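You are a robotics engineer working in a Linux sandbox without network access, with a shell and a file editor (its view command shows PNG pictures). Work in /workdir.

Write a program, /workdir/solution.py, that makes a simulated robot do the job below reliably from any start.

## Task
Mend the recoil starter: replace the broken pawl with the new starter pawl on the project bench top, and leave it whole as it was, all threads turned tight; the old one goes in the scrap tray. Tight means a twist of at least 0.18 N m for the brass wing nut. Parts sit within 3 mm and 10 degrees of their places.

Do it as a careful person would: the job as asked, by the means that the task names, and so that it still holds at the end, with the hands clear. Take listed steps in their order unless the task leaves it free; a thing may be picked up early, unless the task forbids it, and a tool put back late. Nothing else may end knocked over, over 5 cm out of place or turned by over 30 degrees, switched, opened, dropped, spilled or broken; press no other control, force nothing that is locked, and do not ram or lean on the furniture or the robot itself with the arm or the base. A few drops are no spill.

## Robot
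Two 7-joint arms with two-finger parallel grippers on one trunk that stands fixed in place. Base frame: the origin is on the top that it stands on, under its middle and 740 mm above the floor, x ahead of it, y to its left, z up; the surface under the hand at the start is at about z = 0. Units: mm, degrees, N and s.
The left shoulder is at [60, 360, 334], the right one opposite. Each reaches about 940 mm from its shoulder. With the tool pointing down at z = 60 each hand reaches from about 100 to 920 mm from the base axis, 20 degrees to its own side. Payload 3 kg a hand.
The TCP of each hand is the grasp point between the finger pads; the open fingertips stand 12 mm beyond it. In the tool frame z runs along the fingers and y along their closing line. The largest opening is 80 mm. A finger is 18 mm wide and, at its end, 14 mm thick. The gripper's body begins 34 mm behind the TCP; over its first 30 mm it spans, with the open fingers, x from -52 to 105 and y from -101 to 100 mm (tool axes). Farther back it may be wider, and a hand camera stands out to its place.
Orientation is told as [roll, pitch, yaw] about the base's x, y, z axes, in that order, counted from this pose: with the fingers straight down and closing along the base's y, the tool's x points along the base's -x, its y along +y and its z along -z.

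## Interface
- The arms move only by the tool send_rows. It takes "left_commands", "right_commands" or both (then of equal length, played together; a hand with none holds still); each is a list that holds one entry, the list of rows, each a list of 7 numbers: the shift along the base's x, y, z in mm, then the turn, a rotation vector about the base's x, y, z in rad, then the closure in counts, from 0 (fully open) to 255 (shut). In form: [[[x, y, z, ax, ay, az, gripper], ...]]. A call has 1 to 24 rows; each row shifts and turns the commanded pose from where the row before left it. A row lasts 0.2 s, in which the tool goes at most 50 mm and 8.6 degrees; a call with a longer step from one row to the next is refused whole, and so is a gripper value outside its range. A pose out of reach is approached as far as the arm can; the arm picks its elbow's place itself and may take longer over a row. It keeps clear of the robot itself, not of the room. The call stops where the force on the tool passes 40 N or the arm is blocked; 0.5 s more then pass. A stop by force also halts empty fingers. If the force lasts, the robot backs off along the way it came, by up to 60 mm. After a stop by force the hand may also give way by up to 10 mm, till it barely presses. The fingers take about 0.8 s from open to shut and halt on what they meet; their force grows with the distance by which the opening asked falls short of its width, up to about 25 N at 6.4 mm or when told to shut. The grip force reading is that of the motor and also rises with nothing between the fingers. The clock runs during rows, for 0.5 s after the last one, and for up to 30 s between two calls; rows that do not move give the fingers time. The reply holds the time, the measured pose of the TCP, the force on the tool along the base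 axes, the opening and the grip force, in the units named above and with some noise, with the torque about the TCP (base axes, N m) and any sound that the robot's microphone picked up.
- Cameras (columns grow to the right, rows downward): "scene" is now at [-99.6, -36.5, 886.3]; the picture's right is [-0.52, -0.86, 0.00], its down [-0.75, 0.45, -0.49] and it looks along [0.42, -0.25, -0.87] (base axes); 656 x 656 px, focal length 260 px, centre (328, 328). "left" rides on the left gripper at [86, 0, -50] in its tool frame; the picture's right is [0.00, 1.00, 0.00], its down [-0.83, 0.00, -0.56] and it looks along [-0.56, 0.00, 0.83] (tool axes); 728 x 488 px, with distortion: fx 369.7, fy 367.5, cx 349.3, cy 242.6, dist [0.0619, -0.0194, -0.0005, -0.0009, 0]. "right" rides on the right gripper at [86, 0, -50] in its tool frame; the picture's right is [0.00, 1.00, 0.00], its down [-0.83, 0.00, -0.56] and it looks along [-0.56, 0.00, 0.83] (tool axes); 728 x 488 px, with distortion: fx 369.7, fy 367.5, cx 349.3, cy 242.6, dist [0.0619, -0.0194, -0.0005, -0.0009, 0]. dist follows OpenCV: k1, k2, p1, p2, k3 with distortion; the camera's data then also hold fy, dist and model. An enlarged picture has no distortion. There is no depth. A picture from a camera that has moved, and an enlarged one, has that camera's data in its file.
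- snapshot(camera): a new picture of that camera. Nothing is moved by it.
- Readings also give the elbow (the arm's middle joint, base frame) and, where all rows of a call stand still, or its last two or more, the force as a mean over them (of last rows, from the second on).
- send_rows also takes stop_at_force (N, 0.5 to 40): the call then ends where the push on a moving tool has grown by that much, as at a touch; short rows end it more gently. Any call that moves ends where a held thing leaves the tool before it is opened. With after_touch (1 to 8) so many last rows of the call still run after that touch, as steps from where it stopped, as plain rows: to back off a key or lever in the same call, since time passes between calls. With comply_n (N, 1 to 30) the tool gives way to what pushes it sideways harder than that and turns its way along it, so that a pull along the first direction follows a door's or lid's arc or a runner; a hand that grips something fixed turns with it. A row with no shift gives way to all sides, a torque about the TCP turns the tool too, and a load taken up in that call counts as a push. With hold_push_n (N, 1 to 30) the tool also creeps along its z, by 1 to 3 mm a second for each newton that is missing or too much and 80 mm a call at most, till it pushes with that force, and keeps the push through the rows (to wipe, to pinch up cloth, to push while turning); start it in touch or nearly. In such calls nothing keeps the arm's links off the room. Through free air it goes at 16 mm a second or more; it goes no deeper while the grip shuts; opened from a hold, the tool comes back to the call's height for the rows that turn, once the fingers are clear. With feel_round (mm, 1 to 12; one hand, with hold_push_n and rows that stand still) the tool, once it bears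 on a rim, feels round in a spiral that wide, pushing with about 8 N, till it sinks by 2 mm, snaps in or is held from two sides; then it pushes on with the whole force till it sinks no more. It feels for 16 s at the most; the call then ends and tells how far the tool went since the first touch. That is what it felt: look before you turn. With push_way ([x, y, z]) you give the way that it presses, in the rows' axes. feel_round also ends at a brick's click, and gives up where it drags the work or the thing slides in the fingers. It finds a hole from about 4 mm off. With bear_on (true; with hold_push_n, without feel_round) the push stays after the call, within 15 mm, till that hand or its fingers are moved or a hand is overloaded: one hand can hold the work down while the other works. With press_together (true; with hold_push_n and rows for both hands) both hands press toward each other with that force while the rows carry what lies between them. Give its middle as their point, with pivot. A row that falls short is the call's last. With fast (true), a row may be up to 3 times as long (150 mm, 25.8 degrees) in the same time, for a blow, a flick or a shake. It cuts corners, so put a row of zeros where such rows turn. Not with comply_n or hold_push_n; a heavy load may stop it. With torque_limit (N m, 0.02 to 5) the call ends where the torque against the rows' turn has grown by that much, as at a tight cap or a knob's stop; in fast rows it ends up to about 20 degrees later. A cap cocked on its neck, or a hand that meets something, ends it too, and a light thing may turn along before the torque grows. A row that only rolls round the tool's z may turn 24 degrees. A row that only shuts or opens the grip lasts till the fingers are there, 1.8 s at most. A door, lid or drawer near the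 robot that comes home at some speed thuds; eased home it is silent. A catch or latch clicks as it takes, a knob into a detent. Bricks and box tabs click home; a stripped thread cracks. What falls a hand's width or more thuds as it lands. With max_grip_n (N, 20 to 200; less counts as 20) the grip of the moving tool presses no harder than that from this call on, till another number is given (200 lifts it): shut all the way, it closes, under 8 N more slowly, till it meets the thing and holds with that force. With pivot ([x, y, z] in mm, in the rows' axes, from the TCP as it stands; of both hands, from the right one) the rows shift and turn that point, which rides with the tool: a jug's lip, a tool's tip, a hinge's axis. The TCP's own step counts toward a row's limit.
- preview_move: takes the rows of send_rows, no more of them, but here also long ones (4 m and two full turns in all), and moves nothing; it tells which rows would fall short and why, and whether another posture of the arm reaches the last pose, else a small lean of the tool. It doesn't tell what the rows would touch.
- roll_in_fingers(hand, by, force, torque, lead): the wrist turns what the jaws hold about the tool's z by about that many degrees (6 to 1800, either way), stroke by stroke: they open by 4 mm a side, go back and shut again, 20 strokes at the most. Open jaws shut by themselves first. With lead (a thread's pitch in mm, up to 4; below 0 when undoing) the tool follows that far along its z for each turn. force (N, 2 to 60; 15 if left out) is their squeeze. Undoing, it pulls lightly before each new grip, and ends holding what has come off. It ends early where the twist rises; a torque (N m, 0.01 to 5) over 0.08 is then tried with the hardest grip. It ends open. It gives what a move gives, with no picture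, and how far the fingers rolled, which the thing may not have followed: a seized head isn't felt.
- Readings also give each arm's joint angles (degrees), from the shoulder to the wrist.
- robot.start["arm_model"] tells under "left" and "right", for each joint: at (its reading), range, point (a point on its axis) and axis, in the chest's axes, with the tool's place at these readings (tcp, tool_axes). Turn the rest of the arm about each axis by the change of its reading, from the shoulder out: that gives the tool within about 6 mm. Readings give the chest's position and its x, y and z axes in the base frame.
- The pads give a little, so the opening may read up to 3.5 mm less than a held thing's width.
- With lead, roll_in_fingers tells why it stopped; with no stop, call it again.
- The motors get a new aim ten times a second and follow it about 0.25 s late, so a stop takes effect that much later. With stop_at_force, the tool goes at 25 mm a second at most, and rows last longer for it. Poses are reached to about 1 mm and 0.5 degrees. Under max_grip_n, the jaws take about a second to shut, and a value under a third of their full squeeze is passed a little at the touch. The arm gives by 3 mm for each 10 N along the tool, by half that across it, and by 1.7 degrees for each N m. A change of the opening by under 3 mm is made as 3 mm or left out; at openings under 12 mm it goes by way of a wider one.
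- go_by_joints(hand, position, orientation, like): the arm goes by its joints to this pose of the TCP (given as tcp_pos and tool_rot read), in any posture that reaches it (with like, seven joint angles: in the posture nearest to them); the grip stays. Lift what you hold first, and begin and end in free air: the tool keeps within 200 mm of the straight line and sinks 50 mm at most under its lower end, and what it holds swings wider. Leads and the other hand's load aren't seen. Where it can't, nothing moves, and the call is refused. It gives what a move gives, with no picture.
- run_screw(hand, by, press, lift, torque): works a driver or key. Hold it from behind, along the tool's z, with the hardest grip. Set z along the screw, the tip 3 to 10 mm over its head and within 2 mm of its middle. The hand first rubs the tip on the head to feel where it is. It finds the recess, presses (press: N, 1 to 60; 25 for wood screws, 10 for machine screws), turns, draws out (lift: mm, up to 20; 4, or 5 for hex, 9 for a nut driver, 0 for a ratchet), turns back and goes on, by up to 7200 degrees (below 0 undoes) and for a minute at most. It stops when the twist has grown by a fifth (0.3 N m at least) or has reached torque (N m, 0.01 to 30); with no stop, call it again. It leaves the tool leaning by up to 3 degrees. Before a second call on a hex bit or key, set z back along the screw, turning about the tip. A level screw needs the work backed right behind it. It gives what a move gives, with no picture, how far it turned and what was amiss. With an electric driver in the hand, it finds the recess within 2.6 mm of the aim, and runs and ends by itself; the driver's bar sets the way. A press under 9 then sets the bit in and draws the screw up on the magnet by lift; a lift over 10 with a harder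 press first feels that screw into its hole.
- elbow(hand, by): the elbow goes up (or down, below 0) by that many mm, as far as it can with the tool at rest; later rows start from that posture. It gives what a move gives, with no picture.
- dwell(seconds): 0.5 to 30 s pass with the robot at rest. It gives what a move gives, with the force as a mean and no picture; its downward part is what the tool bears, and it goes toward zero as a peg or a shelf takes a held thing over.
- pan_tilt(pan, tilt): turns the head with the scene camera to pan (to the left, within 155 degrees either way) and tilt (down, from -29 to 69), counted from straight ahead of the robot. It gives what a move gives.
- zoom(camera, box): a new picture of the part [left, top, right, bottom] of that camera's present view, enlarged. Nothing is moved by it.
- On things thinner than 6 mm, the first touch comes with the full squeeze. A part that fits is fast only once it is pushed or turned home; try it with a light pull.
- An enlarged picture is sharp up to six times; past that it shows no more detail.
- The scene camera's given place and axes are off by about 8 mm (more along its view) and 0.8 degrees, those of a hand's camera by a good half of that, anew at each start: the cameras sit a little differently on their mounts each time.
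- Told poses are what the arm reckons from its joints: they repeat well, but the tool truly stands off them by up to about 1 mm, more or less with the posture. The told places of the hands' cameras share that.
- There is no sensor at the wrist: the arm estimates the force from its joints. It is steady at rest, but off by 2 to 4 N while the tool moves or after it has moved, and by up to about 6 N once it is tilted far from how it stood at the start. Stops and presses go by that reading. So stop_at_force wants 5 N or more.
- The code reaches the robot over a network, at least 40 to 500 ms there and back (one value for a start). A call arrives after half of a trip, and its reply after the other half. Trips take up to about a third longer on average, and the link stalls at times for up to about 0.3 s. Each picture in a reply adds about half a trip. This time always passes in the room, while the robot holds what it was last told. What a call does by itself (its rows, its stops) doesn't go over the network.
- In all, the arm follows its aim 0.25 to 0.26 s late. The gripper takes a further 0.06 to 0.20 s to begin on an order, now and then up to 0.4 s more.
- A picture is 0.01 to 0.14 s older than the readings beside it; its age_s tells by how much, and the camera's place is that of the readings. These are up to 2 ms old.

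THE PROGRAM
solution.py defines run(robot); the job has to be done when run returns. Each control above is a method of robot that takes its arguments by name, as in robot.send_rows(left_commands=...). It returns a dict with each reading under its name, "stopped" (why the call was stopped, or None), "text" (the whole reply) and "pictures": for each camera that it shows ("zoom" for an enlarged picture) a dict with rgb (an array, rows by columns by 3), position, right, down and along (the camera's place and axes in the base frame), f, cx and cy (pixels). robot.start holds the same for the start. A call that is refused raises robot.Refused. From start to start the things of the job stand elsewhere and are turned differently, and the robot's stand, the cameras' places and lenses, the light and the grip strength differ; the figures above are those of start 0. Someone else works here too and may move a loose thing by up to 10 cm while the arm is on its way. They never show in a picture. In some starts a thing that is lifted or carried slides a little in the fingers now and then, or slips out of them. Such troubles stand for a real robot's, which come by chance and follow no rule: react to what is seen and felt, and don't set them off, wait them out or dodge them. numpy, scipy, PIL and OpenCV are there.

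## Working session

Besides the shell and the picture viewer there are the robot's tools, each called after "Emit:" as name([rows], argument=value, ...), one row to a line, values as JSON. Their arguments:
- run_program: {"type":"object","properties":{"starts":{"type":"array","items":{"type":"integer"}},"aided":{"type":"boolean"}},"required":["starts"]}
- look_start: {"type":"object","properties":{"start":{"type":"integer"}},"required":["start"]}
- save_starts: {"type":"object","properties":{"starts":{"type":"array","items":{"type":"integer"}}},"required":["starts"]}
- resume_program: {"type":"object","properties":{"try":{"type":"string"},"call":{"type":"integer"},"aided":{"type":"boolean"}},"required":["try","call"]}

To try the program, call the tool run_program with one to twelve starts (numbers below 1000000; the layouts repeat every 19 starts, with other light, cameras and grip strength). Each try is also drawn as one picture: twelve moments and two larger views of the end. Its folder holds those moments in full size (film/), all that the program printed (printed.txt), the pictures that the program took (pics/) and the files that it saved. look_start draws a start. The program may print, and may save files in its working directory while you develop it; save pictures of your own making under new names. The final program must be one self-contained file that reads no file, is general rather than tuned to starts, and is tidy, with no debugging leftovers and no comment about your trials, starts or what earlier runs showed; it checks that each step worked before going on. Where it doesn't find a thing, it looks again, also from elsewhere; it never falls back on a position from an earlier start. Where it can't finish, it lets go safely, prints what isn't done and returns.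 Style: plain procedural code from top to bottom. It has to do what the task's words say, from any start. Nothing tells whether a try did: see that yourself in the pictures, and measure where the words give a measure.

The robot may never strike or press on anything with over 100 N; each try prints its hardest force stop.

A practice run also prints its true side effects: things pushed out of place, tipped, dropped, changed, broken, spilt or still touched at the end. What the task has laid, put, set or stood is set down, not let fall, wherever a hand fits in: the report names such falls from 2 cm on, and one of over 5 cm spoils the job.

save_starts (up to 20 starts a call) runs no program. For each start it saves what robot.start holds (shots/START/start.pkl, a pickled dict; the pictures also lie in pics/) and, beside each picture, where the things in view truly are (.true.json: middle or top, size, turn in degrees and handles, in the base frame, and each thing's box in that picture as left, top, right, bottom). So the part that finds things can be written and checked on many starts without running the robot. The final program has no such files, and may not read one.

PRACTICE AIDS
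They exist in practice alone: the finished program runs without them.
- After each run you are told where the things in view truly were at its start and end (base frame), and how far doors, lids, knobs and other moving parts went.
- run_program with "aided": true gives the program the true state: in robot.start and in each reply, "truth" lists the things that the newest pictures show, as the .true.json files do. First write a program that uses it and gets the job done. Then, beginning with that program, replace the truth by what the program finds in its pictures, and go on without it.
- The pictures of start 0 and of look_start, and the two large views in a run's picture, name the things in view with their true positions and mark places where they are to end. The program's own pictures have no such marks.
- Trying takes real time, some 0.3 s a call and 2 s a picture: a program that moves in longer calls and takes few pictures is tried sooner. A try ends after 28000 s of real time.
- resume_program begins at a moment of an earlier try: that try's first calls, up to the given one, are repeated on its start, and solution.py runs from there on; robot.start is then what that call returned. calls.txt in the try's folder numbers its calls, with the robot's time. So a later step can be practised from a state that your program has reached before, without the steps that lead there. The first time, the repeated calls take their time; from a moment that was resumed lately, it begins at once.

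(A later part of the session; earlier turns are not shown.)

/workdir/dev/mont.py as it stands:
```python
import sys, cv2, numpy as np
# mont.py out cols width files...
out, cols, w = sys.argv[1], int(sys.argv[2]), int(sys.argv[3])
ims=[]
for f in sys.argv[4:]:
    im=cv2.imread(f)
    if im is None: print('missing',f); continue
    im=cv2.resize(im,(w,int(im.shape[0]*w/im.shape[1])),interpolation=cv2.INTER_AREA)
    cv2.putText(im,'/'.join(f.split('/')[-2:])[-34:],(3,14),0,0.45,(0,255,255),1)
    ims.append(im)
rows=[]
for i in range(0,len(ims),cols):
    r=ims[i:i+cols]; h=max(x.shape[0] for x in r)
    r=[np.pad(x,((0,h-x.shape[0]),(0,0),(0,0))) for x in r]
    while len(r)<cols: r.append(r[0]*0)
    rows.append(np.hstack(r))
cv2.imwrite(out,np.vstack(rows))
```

```bash
cd /workdir; ls; ls src dev runs; cat src/*.py
```

```text
dev
pics
runs
shots
solution.py
src
start0
dev:
base.py
c1.py
c2.py
c4.npy
cal4.py
cal6.pkl
e1.py
e2.py
e3.py
e4.py
e5.py
mont.py
r1.py
r2.py
r3.py
r4.py
top.py
vlib.py

runs:
002_start4
003_start4
004_start4
005_start4
006_start0
006_start11
006_start15
006_start16
006_start8
006_start9

src:
00_head.py
10_geom.py
20_parts.py
30_vision.py
import cv2
import numpy as np
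from scipy.spatial.transform import Rotation


# ---------------------------------------------------------------- poses

def pose_at(x, y, z, yaw=0.0, tilt=(0.0, 0.0, 0.0)):
    """4x4 pose: turned by yaw about z, after the rotation vector tilt (degrees)."""
    a = np.radians(yaw)
    pose = np.eye(4)
    pose[:2, :2] = [[np.cos(a), -np.sin(a)], [np.sin(a), np.cos(a)]]
    if any(tilt):
        pose[:3, :3] = pose[:3, :3] @ Rotation.from_rotvec(tilt, degrees=True).as_matrix()
    pose[:3, 3] = x, y, z
    return pose


def carry_points(pose, points):
    return np.asarray(points, float) @ pose[:3, :3].T + pose[:3, 3]


def yaw_of(pose):
    return np.degrees(np.arctan2(pose[1, 0], pose[0, 0]))


def nearest_angle(angle, near, period=360.0):
    return (angle - near + period / 2) % period - period / 2 + near


# ---------------------------------------------------------------- shapes
# A shape is a list of pieces. A piece has points along its edges with their
# directions, and, if it is a convex solid, the planes that bound it.

def line(corners, spacing=0.8, closed=False):
    corners = np.asarray(corners, float)
    ends = np.roll(corners, -1, 0) if closed else corners[1:]
    points, ways = [], []
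    for a, b in zip(corners, ends):
        length = np.linalg.norm(b - a)
        count = max(1, round(length / spacing))
        points.append(a + np.outer((np.arange(count) + 0.5) / count, b - a))
        ways.append(np.tile((b - a) / length, (count, 1)))
    return {"points": np.vstack(points), "ways": np.vstack(ways)}


def ring(radius, z, spacing=0.8):
    a = np.linspace(0, 2 * np.pi, max(12, round(2 * np.pi * radius / spacing)), endpoint=False)
    return {"points": np.c_[radius * np.cos(a), radius * np.sin(a), z + 0 * a],
            "ways": np.c_[-np.sin(a), np.cos(a), 0 * a]}


def joined(pieces):
    return {key: np.vstack([piece[key] for piece in pieces]) for key in ("points", "ways")}


def walls(outline, low, high):
    """Bounding planes of a prism on a convex, anticlockwise outline."""
    outline = np.asarray(outline, float)
    side = np.roll(outline, -1, 0) - outline
    normal = np.c_[side[:, 1], -side[:, 0]] / np.linalg.norm(side, axis=1)[:, None]
    planes = np.c_[normal, np.zeros(len(normal)), -(normal * outline).sum(1)]
    return np.vstack([planes, [0, 0, 1, -high], [0, 0, -1, low]])


def prism(outline, low, high, spacing=0.8, uprights=None):
    edges = [line([(x, y, z) for x, y in outline], spacing, True) for z in (low, high)]
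    edges += [line([(x, y, low), (x, y, high)], spacing) for x, y in uprights or outline]
    return dict(joined(edges), planes=walls(outline, low, high))


def box(x0, x1, y0, y1, low, high, spacing=0.8):
    return prism([(x0, y0), (x1, y0), (x1, y1), (x0, y1)], low, high, spacing)


def cylinder(radius, low, high, spacing=0.8):
    a = np.linspace(0, 2 * np.pi, 32, endpoint=False)
    return dict(joined([ring(radius, low, spacing), ring(radius, high, spacing)]),
                planes=walls(radius * np.c_[np.cos(a), np.sin(a)], low, high),
                barrel=(radius, low, high, spacing), frame=np.eye(4))


def placed(shape, pose):
    out = []
    for piece in shape:
        piece = dict(piece, points=carry_points(pose, piece["points"]), ways=piece["ways"] @ pose[:3, :3].T)
        if "planes" in piece:
            piece["planes"] = piece["planes"] @ np.linalg.inv(pose)
        if "frame" in piece:
            piece["frame"] = pose @ piece["frame"]
        out.append(piece)
    return out


def edges_seen(shape, eye, screens=()):
    """Edge points of a shape, with their directions, that neither it nor the screens hide from the eye."""
    edges = []
    for piece in shape:
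        own = [piece]
        if "barrel" in piece:
            radius, low, high, spacing = piece["barrel"]
            x, y, _ = carry_points(np.linalg.inv(piece["frame"]), eye)
            spread = np.arccos(min(1.0, radius / max(np.hypot(x, y), 1e-6)))
            for a in np.arctan2(y, x) + np.array([spread, -spread]):
                ends = [(radius * np.cos(a), radius * np.sin(a), z) for z in (low, high)]
                own.append(line(carry_points(piece["frame"], ends), spacing))
        own = joined(own)
        free = np.ones(len(own["points"]), bool)
        for other in shape:
            if "planes" in piece and "planes" in other and other is not piece:
                free &= (own["points"] @ other["planes"][:, :3].T + other["planes"][:, 3]).max(1) > 0.05
        edges.append({key: own[key][free] for key in own})
    edges = joined(edges)
    points, ways = edges["points"], edges["ways"]
    for piece in [*shape, *screens]:
        if "planes" in piece and len(points):
            normals = piece["planes"][:, :3].T
            start = points @ normals + piece["planes"][:, 3] + 0.12
            slope = (eye - points) @ normals
            crossing = -start / np.where(abs(slope) < 1e-9, 1e-9, slope)
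            enter = np.where(slope < 0, crossing, 0).max(1)
            leave = np.where(slope >= 0, crossing, 1).min(1)
            points, ways = points[enter >= leave], ways[enter >= leave]
    return points, ways
# ---------------------------------------------------------------- the things, in mm

REEL_Z, PLATE_Z, NUT_Z, STUD_TOP = 49.0, 62.0, 74.0, 88.0
PAWL_HEIGHT = 11.0
SEATS = [pose_at(31, -10, REEL_Z), pose_at(-31, 10, REEL_Z, 180)]

EYE = [cylinder(5.5, 0, PAWL_HEIGHT), ring(2.75, PAWL_HEIGHT - 0.8)]
PAWL = EYE + [prism([(4.5, 3.2), (5.3, 8), (5.3, 19.5), (-5.3, 25.5), (-5.3, 8), (-4.5, 3.2)], 0, PAWL_HEIGHT,
                    uprights=[(5.3, 19.5), (-5.3, 25.5)])]
STUMP = EYE + [prism([(4.5, 3.2), (5.3, 8), (5.3, 17.5), (-0.8, 14), (-0.8, 3.2)], 0, PAWL_HEIGHT,
                     uprights=[(5.3, 17.5)]),
               prism([(-0.8, 3.2), (-0.8, 14), (-5.3, 16.5), (-5.3, 8), (-4.5, 3.2)], 0, PAWL_HEIGHT,
                     uprights=[(-5.3, 16.5)])]
PLATE = [cylinder(29, 0, 11.7, 1.5), ring(4.6, 11.8)]
WING = placed([prism([(8, 1), (13, 3), (18.5, 9.5), (18.5, 17.5), (14.5, 18), (8, 9.5)], -1.8, 1.8)],
              pose_at(0, 0, 0, 0, (90, 0, 0)))
NUT = [cylinder(8.75, 0, 10.6), ring(4.3, 10.7)] + WING + placed(WING, pose_at(0, 0, 0, 180))
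HOUSING = [ring(65.5, REEL_Z, 3), ring(71, 52, 3), ring(74, 52, 3)]
# ---------------------------------------------------------------- pictures

def make_view(picture, frame, screens=()):
    """A picture with its camera's pose in the base frame, and the solids that stand before the lens."""
    tone = np.log(picture["rgb"].astype(np.float32) + 30)
    view = {"rgb": picture["rgb"], "frame": frame, "screens": list(screens),
            "lens": (picture["f"], picture.get("fy", picture["f"]), picture["cx"], picture["cy"]),
            "dist": picture.get("dist", np.zeros(5)), "tone": cv2.GaussianBlur(tone, (0, 0), 0.8)}
    view["field"], view["floor"] = edge_field(cv2.GaussianBlur(tone, (0, 0), 1.2))
    return view


def edge_field(tone, valid=None):
    """Edge direction per pixel as a doubled angle, of length near 1 on an edge and near 0 elsewhere."""
    gx = cv2.Sobel(tone, cv2.CV_32F, 1, 0, scale=0.125)
    gy = cv2.Sobel(tone, cv2.CV_32F, 0, 1, scale=0.125)
    xx, yy, xy = (gx * gx).sum(2), (gy * gy).sum(2), (gx * gy).sum(2)
    valid = np.ones(xx.shape, bool) if valid is None else valid
    floor = np.clip(3 * np.sqrt(np.median((xx + yy)[valid])), 0.015, 0.06)
    return np.dstack([xx - yy, 2 * xy]) * (valid / (xx + yy + floor ** 2)).astype(np.float32)[..., None], floor


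def to_pixels(view, points):
    """Pixels of points that are given in the camera's frame; far outside for what the lens can't see."""
    x, y = (points[:, :2] / np.maximum(points[:, 2:], 1e-3)).T
    k1, k2, p1, p2, k3 = view["dist"]
    r2 = np.minimum(x * x + y * y, 2.5)
    gain = 1 + r2 * (k1 + r2 * (k2 + r2 * k3))
    x, y = np.clip(x, -3, 3), np.clip(y, -3, 3)
    fx, fy, cx, cy = view["lens"]
    return np.c_[cx + fx * (x * gain + 2 * p1 * x * y + p2 * (r2 + 2 * x * x)),
                 cy + fy * (y * gain + 2 * p2 * x * y + p1 * (r2 + 2 * y * y))]


def sample(image, pixels):
    pixels = pixels.astype(np.float32)
    return cv2.remap(image, pixels[..., 0], pixels[..., 1], cv2.INTER_LINEAR, borderMode=cv2.BORDER_REPLICATE)


def in_picture(view, pixels, margin=3):
    height, width = view["rgb"].shape[:2]
    return ((pixels >= margin) & (pixels < [width - margin, height - margin])).all(-1)


def outline_in(view, shape, pose):
    """Visible edge points of a shape at a pose in the camera's frame, their pixels and normals,
    and the share of the shape's outline that the picture holds."""
    back = np.linalg.inv(pose)
    whole = len(edges_seen(shape, back[:3, 3])[0]) if view["screens"] else 0
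    points, ways = edges_seen(shape, back[:3, 3], placed(view["screens"], back))
    pixels = to_pixels(view, carry_points(pose, points))
    along = to_pixels(view, carry_points(pose, points + 0.1 * ways)) - pixels
    normals = np.c_[-along[:, 1], along[:, 0]] / (np.linalg.norm(along, axis=1)[:, None] + 1e-9)
    inside = in_picture(view, pixels)
    return points[inside], pixels[inside], normals[inside], inside.sum() / max(whole, len(points), 1)


def agreement(view, shape, pose):
    """How well the picture's edges bear out a shape at a pose in the base frame: 0 not at all, 1 wholly."""
    _, pixels, normals, share = outline_in(view, shape, np.linalg.inv(view["frame"]) @ pose)
    if len(pixels) < 10:
        return 0.0
    doubled = np.c_[normals[:, 0] ** 2 - normals[:, 1] ** 2, 2 * normals[:, 0] * normals[:, 1]]
    slack = 0.15 * view["lens"][0] / np.linalg.norm(view["frame"][:3, 3] - pose[:3, 3])
    across = pixels[:, None] + normals[:, None] * np.array([-slack, 0, slack])[:, None]
    return float((sample(view["field"], across) * doubled[:, None]).sum(2).max(1).mean() * min(1, share / 0.6))


def nearest_edges(view, pixels, normals, reach):
    """For each pixel, the distance along its normal to the likeliest edge within reach, and a weight."""
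    steps = np.arange(-reach - 1, reach + 1.01, 0.5)
    across = pixels[:, None] + normals[:, None] * steps[:, None]
    beside = 1.2 * np.c_[normals[:, 1], -normals[:, 0]][:, None]
    profile = sum(sample(view["tone"], across + k * beside) for k in (-1, 0, 1)) / 3
    slope = np.linalg.norm(profile[:, 2:] - profile[:, :-2], axis=2)
    before, middle, after, steps = slope[:, :-2], slope[:, 1:-1], slope[:, 2:], steps[2:-2]
    strength = middle / (middle + 2 * view["floor"]) * ((middle >= before) & (middle > after))
    best = (strength * np.exp(-(steps / reach) ** 2)).argmax(1)
    before, middle, after, strength = (a[np.arange(len(best)), best] for a in (before, middle, after, strength))
    fine = np.clip(0.25 * (before - after) / np.minimum(before - 2 * middle + after, -1e-9), -0.25, 0.25)
    return steps[best] + fine, np.where(middle > 0.7 * view["floor"], strength, 0)


def fit_edges(terms, guess, spread, reaches=(2.5, 1.5, 1.0, 0.6, 0.6)):
    """Fit numbers so that shapes lie on the edges in pictures.

    terms(numbers) lists (view, shape, pose in that camera's frame); spread is how far
    each number may plausibly lie from its guess; reaches are the search widths in mm."""
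    guess, spread = np.array(guess, float), np.array(spread, float)
    numbers = guess.copy()
    for reach in reaches:
        marks = []
        for view, shape, pose in terms(numbers):
            points, pixels, normals, _ = outline_in(view, shape, pose)
            if len(points) < 5:
                marks.append(None)
                continue
            per_mm = view["lens"][0] / np.median(carry_points(pose, points)[:, 2])
            width = max(2.0, np.round(reach * per_mm))
            offset, weight = nearest_edges(view, pixels, normals, width)
            marks.append((points, pixels + offset[:, None] * normals, normals, weight, width, per_mm))
        if not any(marks):
            break

        def misses(values):
            return np.concatenate([((to_pixels(view, carry_points(pose, mark[0])) - mark[1]) * mark[2]).sum(1)
                                   for (view, _, pose), mark in zip(terms(values), marks) if mark])

        weight, width, per_mm = (np.concatenate([np.broadcast_to(mark[k], len(mark[0])) for mark in marks if mark])
                                 for k in (3, 4, 5))
        miss = misses(numbers)
        slopes = np.stack([misses(numbers + step) - miss for step in np.eye(len(guess)) * 1e-3], 1) * 1e3
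        change = np.zeros(len(guess))
        for _ in range(6):
            trust = weight / (1 + ((miss + slopes @ change) / (0.35 * width)) ** 2) ** 2
            trust /= (0.5 + 0.4 * per_mm) ** 2
            change = np.linalg.solve(slopes.T @ (trust[:, None] * slopes) + np.diag(spread ** -2.0),
                                     -slopes.T @ (trust * miss) - (numbers - guess) / spread ** 2)
        numbers += change
    return numbers
```

```bash
cd /workdir; cat dev/base.py; cat dev/vlib.py; cat dev/c1.py
```

```text
import numpy as np, cv2, pickle
from scipy.spatial.transform import Rotation as Rot
R0 = np.diag([-1.0, 1.0, -1.0])
S = {}
def rot_of(rpy): return Rot.from_euler('xyz', rpy, degrees=True).as_matrix()
def note(r):
    S['r'] = r
    return r
def pose(hand='right'):
    r = S['r']
    return np.array(r[hand + '_tcp_pos'], float), rot_of(r[hand + '_tool_rot'])
def rows_to(p, R, grip, hand='right', step=40.0, turn=8.0):
    p0, Ra = pose(hand)
    d = np.array(p, float) - p0
    rv = Rot.from_matrix(R @ Ra.T).as_rotvec()
    n = int(max(1, np.ceil(np.linalg.norm(d) / step), np.ceil(np.degrees(np.linalg.norm(rv)) / turn)))
    return [[*(d / n), *(rv / n), grip] for _ in range(n)]
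def send(robot, rows, hand='right', **kw):
    rows = [[float(v) for v in r] for r in rows]
    for i in range(0, len(rows), 24):
        r = note(robot.send_rows(**{hand + '_commands': [rows[i:i + 24]]}, **kw))
        if r['stopped']: print('STOP', r['stopped']); break
    return r
def goto(robot, p, rpy, grip=0, hand='right', step=40.0, **kw):
    R = rot_of(rpy) if np.ndim(rpy) == 1 else rpy
    return send(robot, rows_to(p, R, grip, hand, step), hand, **kw)
def truth(name, r=None):
    t = (r or S['r'])['truth']
    t = t['things'] if isinstance(t, dict) else t
    return [x for x in t if x['name'] == name]
def brief(tag='', hand='right'):
    r = S['r']
    print(tag, 't', r['clock'], r[hand+'_tcp_pos'], r[hand+'_tool_rot'], 'F', r[hand+'_contact_force'], 'T', r[hand+'_torque'], 'w', r[hand+'_width'], 'g', r[hand+'_grasp_force'], r[hand+'_joint angles'], r['stopped'])
def keep(name, pic):
    pickle.dump(pic, open(name + '.pkl', 'wb'))
    cv2.imwrite(name + '.png', pic['rgb'][:, :, ::-1])
def project(pic, P):
    d = np.atleast_2d(P) - pic['position']
    x = d @ pic['right'] / (d @ pic['along']); y = d @ pic['down'] / (d @ pic['along'])
    if 'dist' in pic:
        k1, k2, p1, p2, k3 = pic['dist']; r2 = x * x + y * y
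        g = 1 + k1 * r2 + k2 * r2 ** 2 + k3 * r2 ** 3
        x, y = x * g + 2 * p1 * x * y + p2 * (r2 + 2 * x * x), y * g + p1 * (r2 + 2 * y * y) + 2 * p2 * x * y
    return np.stack([pic['cx'] + pic['f'] * x, pic['cy'] + pic.get('fy', pic['f']) * y], -1)
def zoom_at(robot, pic, P, half, cam='right'):
    u, v = project(pic, P)[0]
    d = (np.array(P) - pic['position']) @ pic['along']
    h = half * pic['f'] / d
    H, W = pic['rgb'].shape[:2]
    box = [max(0,int(u - h)), max(0,int(v - h)), min(W,int(u + h)), min(H,int(v + h))]
    z = robot.zoom(camera=cam, box=box)
    return z['pictures']['zoom']
def yaw_now(hand='left'):
    y = S['r'][hand + '_tool_rot'][2]
    c = -115 if hand == 'left' else -60
    return (y - c + 180) % 360 - 180 + c
def mv(robot, p=None, yaw=None, grip=0, hand='left', step=40.0, still=0, **kw):
    p0, Ra = pose(hand); y0 = yaw_now(hand)
    p = p0 if p is None else np.array(p, float)
    yaw = y0 if yaw is None else yaw
    d = p - p0
    n = int(max(1, np.ceil(np.linalg.norm(d) / step), np.ceil(abs(yaw - y0) / 8.0)))
    rows = []
    for i in range(n):
        Rb = rot_of([0, 0, y0 + (yaw - y0) * (i + 1) / n])
        rows.append([*(d / n), *Rot.from_matrix(Rb @ Ra.T).as_rotvec(), grip]); Ra = Rb
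    rows += [[0, 0, 0, 0, 0, 0, grip]] * still
    return send(robot, rows, hand, **kw)
def shot(robot, name, P=None, half=30, cam='left'):
    pic = robot.snapshot(camera=cam)['pictures'][cam]; keep(name, pic)
    if P is not None: keep(name + 'z', zoom_at(robot, pic, P, half, cam))
    return pic
def cnt(w): return float(np.clip(255 * (1 - w / 80), 0, 255))
def L(tag=''): brief(tag, 'left')
def tr(*names):
    for n in names: print('    ', n, [(t['centre'], t['yaw'], t['tilt']) for t in truth(n)])
import glob, pickle, os
src=''.join(open(f).read()+'\n\n' for f in sorted(glob.glob('/workdir/src/*.py')))
exec(compile(src,'solution','exec'))
np.set_printoptions(precision=2,suppress=True,linewidth=200)
def load(f): return pickle.load(open(f if f.endswith('.pkl') else f+'.pkl','rb'))
def told(pic):
    F=np.eye(4); F[:3,:3]=np.stack([pic['right'],pic['down'],pic['along']],1); F[:3,3]=pic['position']; return F
def draw(view, shape, pose, im=None, col=(0,255,0), k=1):
    im = view['rgb'].copy() if im is None else im
    _,px,_,_=outline_in(view,shape,np.linalg.inv(view['frame'])@pose)
    for u,v in px: cv2.circle(im,(int(round(u*16)),int(round(v*16))),12,col,-1,cv2.LINE_AA,4)
    return im
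def save(name, ims, cols=2, w=None):
    ims=list(ims)
    if w: ims=[cv2.resize(i,(w,int(i.shape[0]*w/i.shape[1])),interpolation=cv2.INTER_AREA) for i in ims]
    H=max(i.shape[0] for i in ims); W=max(i.shape[1] for i in ims)
    ims=[np.pad(i,((0,H-i.shape[0]),(0,W-i.shape[1]),(0,0))) for i in ims]
    while len(ims)%cols: ims.append(ims[0]*0)
    cv2.imwrite(name,np.vstack([np.hstack(ims[i:i+cols]) for i in range(0,len(ims),cols)])[:,:,::-1])
import sys; sys.path.insert(0,'dev')
from vlib import *
a=np.arctan2(0.5625,0.8268)
MOUNT=np.eye(4); MOUNT[:3,:3]=np.array([[0,1,0],[-np.cos(a),0,-np.sin(a)],[-np.sin(a),0,np.cos(a)]]).T; MOUNT[:3,3]=86,0,-50
def tool(p):
    T=np.eye(4); T[:3,:3]=Rotation.from_euler('xyz',p['rot'],degrees=True).as_matrix()@np.diag([-1,1,-1]); T[:3,3]=p['tcp']; return T
def off(c): return pose_at(*c[:3],0,tuple(c[3:6]))
CLOSED=HOUSING+placed(PLATE[:1],pose_at(0,0,PLATE_Z))+placed(NUT,pose_at(0,0,NUT_Z))+placed(PAWL,SEATS[1])+placed(STUMP,SEATS[0])
def calib(s, mode, names=['v0','v1','v2','v3','v4','v5'], run='006'):
    pics=[load(f'runs/{run}_start{s}/{n}') for n in names]
    t=[x for x in pics[0]['truth'] if x['name']=='guide plate'][0]
    fr=[told(p) if mode=='cam' else tool(p)@MOUNT for p in pics]
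    V=[make_view(p,f) for p,f in zip(pics,fr)]
    def terms(x,sh=CLOSED): return [(v,sh,np.linalg.inv(f@off(x))@pose_at(x[6],x[7],0,x[8])) for v,f in zip(V,fr)]
    x=[0]*6+[*t['centre'][:2],t['yaw']]
    big=[ring(74,52,3),cylinder(29,62,73.7,1.5)]
    x=fit_edges(lambda x:terms(x,big),x,[5,5,5,.5,.5,.5,1,1,.1],(12,9,6,4,3,2))
    x=fit_edges(terms,x,[5,5,5,.5,.5,.5,5,5,5],(2.5,1.5,1,.6,.6))
    for v,f in zip(V,fr): v['frame']=f@off(x)
    per=[fit_edges(lambda y:[(v,CLOSED,np.linalg.inv(v['frame'])@pose_at(y[0],y[1],y[2],y[3]))],[x[6],x[7],0,x[8]],[3,3,3,3],(1.5,1,.6))-[x[6],x[7],0,x[8]] for v in V]
    return x,V,np.array(per),t
if __name__=='__main__':
  ims=[]
  for s in [0,8,9,11,15,16]:
    for mode in ['cam','tcp']:
        x,V,per,t=calib(s,mode)
        print(s,mode,x,t['centre'],t['yaw'],'rms',np.sqrt((per**2).mean(0)),'agree',np.array([agreement(v,CLOSED,pose_at(x[6],x[7],0,x[8])) for v in V]))
    ims.append(draw(V[5],CLOSED,pose_at(x[6],x[7],0,x[8])))
  save('pics/a.png',ims[:4],2)
```

View /workdir/start0/pics/000_scene.png

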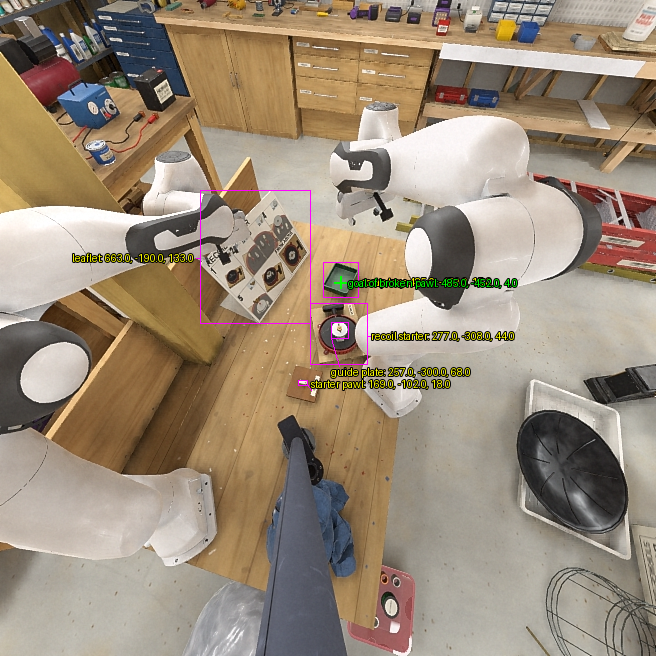

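```bash
cd /workdir; ls runs/002_start4 runs/003_start4 runs/004_start4 runs/005_start4 runs/006_start0; cat dev/e3.py dev/e4.py; cat dev/e2.py
```

```text
runs/002_start4:
a.pkl
a.png
az.pkl
az.png
b0.pkl
b0.png
b1.pkl
b1.png
bz0.pkl
bz0.png
bz1.pkl
bz1.png
c.pkl
c.png
calls.txt
film
film.png
leaf.pkl
leaf.png
pics
printed.txt
scenez.pkl
scenez.png
solution.py

runs/003_start4:
calls.txt
film
film.png
lf.pkl
lf.png
n0.pkl
n0.png
n0z.pkl
n0z.png
n1.pkl
n1.png
n1z.pkl
n1z.png
n2.pkl
n2.png
n2z.pkl
n2z.png
n3.pkl
n3.png
n3z.pkl
n3z.png
np0.pkl
np0.png
np0z.pkl
np0z.png
np1.pkl
np1.png
np1z.pkl
np1z.png
pics
printed.txt
shut.pkl
shut.png
shutz.pkl
shutz.png
solution.py

runs/004_start4:
calls.txt
film
film.png
off0.pkl
off0.png
off0z.pkl
off0z.png
off1.pkl
off1.png
off1z.pkl
off1z.png
pics
printed.txt
solution.py

runs/005_start4:
bp0.pkl
bp0.png
bp0z.pkl
bp0z.png
bp1.pkl
bp1.png
bp1z.pkl
bp1z.png
bp2.pkl
bp2.png
bp2z.pkl
bp2z.png
calls.txt
film
film.png
in0.pkl
in0.png
in0z.pkl
in0z.png
in1.pkl
in1.png
in1z.pkl
in1z.png
in2.pkl
in2.png
in2z.pkl
in2z.png
in3.pkl
in3.png
in3z.pkl
in3z.png
in4.pkl
in4.png
in4z.pkl
in4z.png
nd0.pkl
nd0.png
nd0z.pkl
nd0z.png
nd1.pkl
nd1.png
nd1z.pkl
nd1z.png
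nd2.pkl
nd2.png
nd2z.pkl
nd2z.png
pd0.pkl
pd0.png
pd0z.pkl
pd0z.png
pd1.pkl
pd1.png
pd1z.pkl
pd1z.png
pd2.pkl
pd2.png
pics
pl0.pkl
pl0.png
pl0z.pkl
pl0z.png
pl1.pkl
pl1.png
pl1z.pkl
pl1z.png
pl2.pkl
pl2.png
pl2z.pkl
pl2z.png
pl3.pkl
pl3.png
pl3z.pkl
pl3z.png
printed.txt
solution.py

runs/006_start0:
calls.txt
f.pkl
f.png
film
film.png
fz.pkl
fz.png
pics
printed.txt
rf.pkl
rf.png
sc.pkl
sc.png
solution.py
tray.pkl
tray.png
v0.pkl
v0.png
v0z.pkl
v0z.png
v1.pkl
v1.png
v1z.pkl
v1z.png
v2.pkl
v2.png
v2z.pkl
v2z.png
v3.pkl
v3.png
v3z.pkl
v3z.png
v4.pkl
v4.png
v4z.pkl
v4z.png
v5.pkl
v5.png
v5z.pkl
v5z.png
def run(robot):
    note(robot.start)
    gp = np.array([368.0,-178.5,68])
    Z=[0,0,0,0,0,0]
    for k in range(16):
        p0 = pose('left')[0]
        r = send(robot, [[0,0,0.75,0,0,0,255]]*2 + [Z+[255]]*3, 'left'); print('pull', r['left_mean force'], pose('left')[0]-p0); tr('brass wing nut', 'recoil starter')
        if r['left_mean force'][2] > -2.0 and k > 0:
            r = send(robot, [[0,0,0.75,0,0,0,255]]*2 + [Z+[255]]*3, 'left'); print('pull2', r['left_mean force'], pose('left')[0]-p0); tr('brass wing nut', 'recoil starter')
            if r['left_mean force'][2] > -2.5: break
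            send(robot, [[0,0,-1.5,0,0,0,255]], 'left')
        send(robot, [[0,0,-1.5,0,0,0,255]] + [Z+[cnt(46)]]*3, 'left')
        r = send(robot, [[0,0,0,0,0,-np.radians(22.5),cnt(46)]]*8 + [Z+[cnt(46)]], 'left'); L('back')
        r = send(robot, [Z+[255]], 'left'); L('shut')
        r = send(robot, [[0,0,0.625/8,0,0,np.radians(22.5),255]]*8 + [Z+[255]]*2, 'left'); L('turned %d' % k); tr('brass wing nut', 'recoil starter')
    shot(robot, 'off0', pose('left')[0], 35)
    r = send(robot, [[0,0,2,0,0,0,255]]*10, 'left', stop_at_force=6); L('lift'); tr('brass wing nut', 'recoil starter')
    shot(robot, 'off1', pose('left')[0]-[0,0,10], 35)
    print(r['text'])
    send(robot, [[0,0,20,0,0,0,255]]*2, 'left'); L('up')
    for d in [[0,0,0],[0,0,0],[0.3,0,0],[0.3,0,0],[0.3,0,0],[0.3,0,0],[-0.3,0,0],[-0.3,0,0],[-0.3,0,0],[-0.3,0,0],[0,0.3,0],[0,0.3,0],[0,0.3,0],[0,-0.3,0],[0,-0.3,0],[0,-0.3,0],[0,0,-0.3],[0,0,-0.3],[0,0,-0.3],[0,0,-5],[0,0,-5],[0,0,5],[0,0,5],[5,0,0],[-5,0,0],[0,5,0],[0,-5,0]]:
        send(robot, [d+[0,0,0,255]], 'left'); r=S['r']; print(d, r['left_tcp_pos'], r['left_tool_rot'], r['left_contact_force'])
def run(robot):
    note(robot.start)
    gp = np.array([368.0,-178.0,68]); yaw=-42
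    Z=[0,0,0,0,0,0]
    mv(robot, [280,-20,125], -90, 255); L()
    mv(robot, [280,-20,28], -90, 255); L()
    r = send(robot, [[0,0,-1.5,0,0,0,255]]*12, 'left', stop_at_force=6); L('down'); tr('brass wing nut'); print(r['text'])
    shot(robot, 'nd0', pose('left')[0]-[0,0,10], 35)
    send(robot, [Z+[cnt(46)]], 'left'); L('open'); tr('brass wing nut')
    mv(robot, [280,-20,60], -90, cnt(46)); L(); tr('brass wing nut')
    shot(robot, 'nd1', [280,-20,10], 35)
    mv(robot, None, -180, cnt(46)); L()
    shot(robot, 'nd2', [280,-20,10], 35)
    mv(robot, [280,-20,130], yaw, 0); L()
    mv(robot, [gp[0],gp[1],130], yaw, 0); L()
    shot(robot, 'pl0', gp, 45)
    mv(robot, [gp[0],gp[1],90], yaw, 0); L()
    mv(robot, [gp[0],gp[1],75.5], yaw, 0, step=3, stop_at_force=6); L()
    shot(robot, 'pl1', gp, 45)
    send(robot, [Z+[255]], 'left'); L('shut'); tr('guide plate')
    shot(robot, 'pl2', gp, 45)
    r = send(robot, [[0,0,2,0,0,0,255]]*17, 'left', stop_at_force=8); L('lift'); tr('guide plate', 'recoil starter')
    shot(robot, 'pl3', pose('left')[0]-[0,0,10], 45)
    mv(robot, [200,40,115], -90, 255); L()
    mv(robot, [200,40,25], -90, 255); L()
    r = send(robot, [[0,0,-1.5,0,0,0,255]]*12, 'left', stop_at_force=6); L('down'); tr('guide plate')
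    shot(robot, 'pd0', pose('left')[0]-[0,0,10], 45)
    send(robot, [Z+[0]], 'left'); L('open'); tr('guide plate')
    mv(robot, [200,40,60], -90, 0); L(); tr('guide plate')
    shot(robot, 'pd1', [200,40,10], 45)
    mv(robot, [200,40,130], -90, 0); L()
    shot(robot, 'pd2')
    for i, a in enumerate([0, -45, -90, -135, -180]):
        mv(robot, [gp[0],gp[1],115], yaw + a, 0); L()
        shot(robot, 'in%d' % i, gp - [0,0,10], 45)
    bp = np.array(truth('broken pawl')[0]['centre'])
    for i, a in enumerate([-180, -90, 0]):
        mv(robot, [bp[0],bp[1],105], yaw + a, 0); L()
        shot(robot, 'bp%d' % i, bp, 20)
    print(S['r']['truth'])
def run(robot):
    note(robot.start)
    st = robot.start
    gp = np.array(truth('guide plate', st)[0]['centre']); yaw = truth('guide plate', st)[0]['yaw']
    npw = np.array([t for t in truth('starter pawl', st) if t['centre'][2] < 30][0]['centre'])
    mv(robot, [450, -620, 350], 0, hand='right'); brief()
    mv(robot, [gp[0], gp[1], 320], 0); L()
    mv(robot, [gp[0]-60, gp[1]-60, 320], 40); L()
    pic = shot(robot, 'lf')
    mv(robot, [npw[0], npw[1], 200], -60); L()
    mv(robot, [npw[0], npw[1], 60], -60); L()
    shot(robot, 'np0', npw, 25)
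    mv(robot, None, -150); L()
    shot(robot, 'np1', npw, 25)
    mv(robot, None, None, 255, still=5); L()
    shot(robot, 'shut', pose('left')[0], 35)
    mv(robot, [npw[0], npw[1], 200], -60); L()
    mv(robot, [gp[0], gp[1], 200], yaw - 180, cnt(46)); L()
    mv(robot, [gp[0], gp[1], 110], None, cnt(46)); L()
    shot(robot, 'n0', gp + [0, 0, 15], 35)
    mv(robot, [gp[0], gp[1], 89], None, cnt(46), stop_at_force=8, still=2); L()
    shot(robot, 'n1', gp + [0, 0, 15], 35)
    mv(robot, None, None, 255, still=6); L('gripped')
    shot(robot, 'n2', gp + [0, 0, 15], 35)
    for k in range(6):
        r = send(robot, [[0, 0, 0.05, 0, 0, np.radians(10), 255]] * 3 , 'left') if False else send(robot, [[0, 0, 0.025, 0, 0, np.radians(7.5), 255]] * 4 + [[0,0,0,0,0,0,255]]*2, 'left'); L('turn'); tr('brass wing nut', 'recoil starter', 'guide plate')
    print(r['text'])
    shot(robot, 'n3', gp + [0, 0, 15], 35)
```

```bash
cd /workdir; cat dev/e5.py; cat shots/0/pics/*scene*.true.json | head -c 3000; ls shots/0/pics
```

```text
def both(robot, name, P, half, cam='left'):
    r = send(robot, [[0,0,0,0,0,0,0]], cam)
    pic = robot.snapshot(camera=cam)['pictures'][cam]
    R = rot_of(r[cam+'_tool_rot']) @ R0
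    print(name, r[cam+'_tcp_pos'], r[cam+'_tool_rot'], np.round(R.T @ (pic['position'] - r[cam+'_tcp_pos']), 2), np.round(R.T @ pic['along'], 4), r[cam+'_joint angles'], r[cam+'_elbow'])
    ex = dict(tcp=r[cam+'_tcp_pos'], rot=r[cam+'_tool_rot'], width=r[cam+'_width'], truth=r['truth'])
    keep(name, dict(pic, **ex))
    if P is not None: keep(name + 'z', dict(zoom_at(robot, pic, P, half, cam), **ex))
def run(robot):
    note(robot.start)
    st = robot.start
    gp = np.array(truth('guide plate', st)[0]['centre']); yaw = truth('guide plate', st)[0]['yaw']
    pic = st['pictures']['scene']
    mv(robot, [430, -620, 350], 0, hand='right'); brief()
    keep('sc', dict(zoom_at(robot, pic, [340,-250,0], 330, 'scene'), truth=st['truth']))
    z = pose('left')[0][2]
    mv(robot, [350, -120, z], 0); L()
    mv(robot, [gp[0], gp[1], 200], yaw); L()
    both(robot, 'v0', gp, 60)
    for i, (y, z) in enumerate([(15, 125), (-75, 125), (-165, 125), (-165, 170), (-75, 110)]):
        mv(robot, [gp[0], gp[1], z], y); L()
        both(robot, 'v%d' % (i+1), gp, 45)
    mv(robot, [280, -20, 130], -60); L()
    both(robot, 'f', None, 0)
    z = robot.zoom(camera='left', box=[100, 330, 600, 488]); keep('fz', z['pictures']['zoom'])
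    mv(robot, [250, 0, 300], -60); L()
    mv(robot, [230, 180, 500], -45); L(); print(S['r']['left_elbow'])
    mv(robot, [450, -400, 250], 20, hand='right'); brief()
    mv(robot, [390, -220, 200], 40, hand='right'); brief()
    mv(robot, [280, -20, 150], 50, hand='right'); brief()
    mv(robot, [280, -20, 30], 50, hand='right'); brief()
    mv(robot, [280, -20, 120], 50, hand='right'); brief()
    both(robot, 'rf', None, 0, 'right')
    mv(robot, [390, -220, 150], 30, hand='right'); brief()
    tr_ = truth('scrap tray', st)[0]['centre']
    mv(robot, [tr_[0], tr_[1], 150], 0, hand='right'); brief()
    both(robot, 'tray', None, 0, 'right')
{"time_s": 0.0, "things": [{"name": "recoil starter", "centre": [277.0, -308.0, 44.0], "size": [230.0, 176.0, 88.0], "yaw": -21.0, "tilt": 0, "foot_top_z": [0.0, 88.0], "box": [310, 303, 367, 364]}, {"name": "guide plate", "centre": [257.0, -300.0, 68.0], "size": [58.0, 58.0, 12.0], "yaw": -21.0, "tilt": 0, "foot_top_z": [62.0, 74.0], "box": [331, 322, 348, 338]}, {"name": "starter pawl", "centre": [169.0, -102.0, 18.0], "size": [11.0, 31.0, 11.0], "yaw": -44.0, "tilt": 0, "foot_top_z": [12.0, 23.0], "box": [298, 380, 307, 385]}, {"name": "scrap tray inside", "top": [485.0, -452.0, 4.0], "size": [130.0, 100.0], "yaw": -55.0}, {"name": "leaflet", "centre": [663.0, -190.0, 133.0], "size": [420.0, 193.0, 265.0], "yaw": -57.0, "tilt": 0, "foot_top_z": [0.0, 265.0], "box": [200, 190, 310, 323]}, {"name": "scrap tray", "centre": [485.0, -452.0, 15.0], "size": [140.0, 110.0, 30.0], "yaw": -55.0, "tilt": 0, "foot_top_z": [0.0, 30.0], "box": [323, 262, 358, 297]}]}000_left.json
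000_left.png
000_left.true.json
000_right.json
000_right.png
000_right.true.json
000_scene.json
000_scene.png
000_scene.true.json
```

```bash
cd /workdir; mkdir -p pics; python dev/mont.py pics/a.png 2 728 runs/002_start4/leaf.png runs/005_start4/in0.png runs/005_start4/in2z.png runs/005_start4/bp0z.png; python dev/mont.py pics/b.png 2 728 runs/004_start4/off1z.png runs/005_start4/pl3.png runs/003_start4/np0z.png runs/003_start4/shut.png; tail -c 3500 runs/005_start4/printed.txt
```

```text
 t 248.6 [200.1, 40.5, 13.8] [0.1, 0.1, -90.1] F [0.1, 0.2, -1.6] T [-0.09, -0.15, 0.15] w 57.8 g 26.6 [59.0, 19.5, 0.5, 160.0, -28.4, 0.6, -2.3] stopped in row 9 (left hand): the force on the tool changed by as much as was asked; the commanded pose now lies on the row's line, as far along as the tool got
     guide plate [([200.0, 41.0, 6.0], -90.0, 0)]
open t 251.6 [199.7, 39.6, 13.9] [0.1, 0.1, -90.1] F [0.2, 0.4, -1.1] T [-0.06, -0.19, 0.11] w 79.4 g 0.0 [59.1, 19.6, 0.5, 159.9, -28.3, 0.6, -2.2] None
     guide plate [([199.0, 40.0, 6.0], -90.0, 0)]
 t 253.0 [200.6, 40.5, 60.6] [0.1, 0.0, -90.2] F [0.4, 1.2, -1.8] T [0.08, 0.2, -0.06] w 79.4 g 0.1 [44.1, 8.4, 17.6, 163.6, -17.7, 8.7, -11.2] None
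     guide plate [([199.0, 40.0, 6.0], -90.0, 0)]
 t 255.9 [199.5, 39.4, 129.7] [-0.4, -0.1, -89.6] F [-0.4, -0.3, -1.2] T [0.1, -0.05, -0.02] w 79.4 g 0.0 [40.8, -9.1, 28.5, 165.1, 12.0, 23.4, -31.6] None
 t 259.1 [368.7, -177.5, 114.3] [0.2, 0.4, -42.3] F [-0.7, 1.1, -0.1] T [-0.22, -0.01, 0.09] w 79.4 g 0.1 [43.1, 30.9, 17.8, 111.2, -14.1, 40.4, 27.1] None
 t 262.7 [368.4, -178.5, 114.8] [-0.1, -0.1, -87.0] F [1.4, 0.7, -0.3] T [0.06, 0.06, 0.14] w 79.4 g 0.0 [35.4, 32.6, 25.9, 111.0, -20.8, 41.0, -13.4] None
 t 266.3 [366.9, -178.1, 115.3] [0.2, 0.1, -132.2] F [-0.8, 1.4, -0.6] T [-0.1, -0.09, -0.02] w 79.4 g 0.0 [28.2, 34.7, 33.8, 110.8, -28.1, 42.7, -53.8] None
 t 269.9 [368.7, -177.8, 115.3] [0.0, -0.1, -176.9] F [-0.6, -0.4, -0.6] T [-0.02, -0.29, 0.19] w 79.4 g 0.0 [21.2, 38.2, 41.5, 109.9, -35.0, 45.4, -94.6] None
STOP stopped in row 6 (left hand): the arm was blocked (forearm on something outside); the commanded pose is now the measured one
 t 274.8 [363.5, -181.3, 118.8] [-0.1, 0.3, 137.4] F [0.1, 1.0, -1.4] T [-0.03, 0.07, 0.03] w 79.4 g 0.0 [19.6, 39.0, 44.1, 109.8, -37.6, 46.4, -138.1] stopped in row 6 (left hand): the arm was blocked (forearm on something outside); the commanded pose is now the measured one
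 t 277.4 [388.7, -201.0, 104.9] [0.0, -0.3, 137.9] F [-2.3, -0.2, -2.4] T [0.02, -0.28, 0.09] w 79.4 g 0.0 [22.4, 44.5, 41.9, 101.9, -38.2, 49.2, -139.7] None
 t 282.3 [389.3, -201.2, 105.2] [-0.2, 0.2, -131.6] F [-2.4, 0.7, -2.2] T [0.2, -0.21, 0.17] w 79.4 g 0.1 [35.3, 38.4, 26.6, 103.1, -23.6, 44.3, -57.5] None
 t 287.1 [388.9, -201.1, 105.4] [0.0, 0.2, -42.0] F [-0.4, 0.4, -1.2] T [0.02, -0.1, 0.05] w 79.4 g 0.0 [49.8, 35.2, 10.5, 103.9, -9.1, 41.9, 23.2] None
[{'name': 'recoil starter', 'centre': [385.0, -192.0, 44.0], 'size': [230.0, 176.0, 88.0], 'yaw': -42.0, 'tilt': 0, 'foot_top_z': [0.0, 88.0]}, {'name': 'starter pawl', 'centre': [345.0, -157.0, 55.0], 'size': [11.0, 31.0, 11.0], 'yaw': 138.0, 'tilt': 0, 'foot_top_z': [49.0, 60.0]}, {'name': 'starter pawl', 'centre': [185.0, -107.0, 18.0], 'size': [11.0, 31.0, 11.0], 'yaw': -35.0, 'tilt': 0, 'foot_top_z': [12.0, 23.0]}, {'name': 'broken pawl', 'centre': [389.0, -201.0, 55.0], 'size': [11.0, 23.0, 11.0], 'yaw': -42.0, 'tilt': 0, 'foot_top_z': [49.0, 60.0]}, {'name': 'scrap tray inside', 'top': [486.0, -448.0, 4.0], 'size': [130.0, 100.0], 'yaw': -41.0}, {'name': 'parts board', 'centre': [182.0, -112.0, 6.0], 'size': [110.0, 100.0, 12.0], 'yaw': -35.0, 'tilt': 0, 'foot_top_z': [0.0, 12.0]}, {'name': 'scrap tray', 'centre': [486.0, -448.0, 15.0], 'size': [140.0, 110.0, 30.0], 'yaw': -41.0, 'tilt': 0, 'foot_top_z': [0.0, 30.0]}, {'name': 'leaflet', 'centre': [677.0, -175.0, 133.0], 'size': [420.0, 193.0, 265.0], 'yaw': -42.0, 'tilt': 0, 'foot_top_z': [0.0, 265.0]}]
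```

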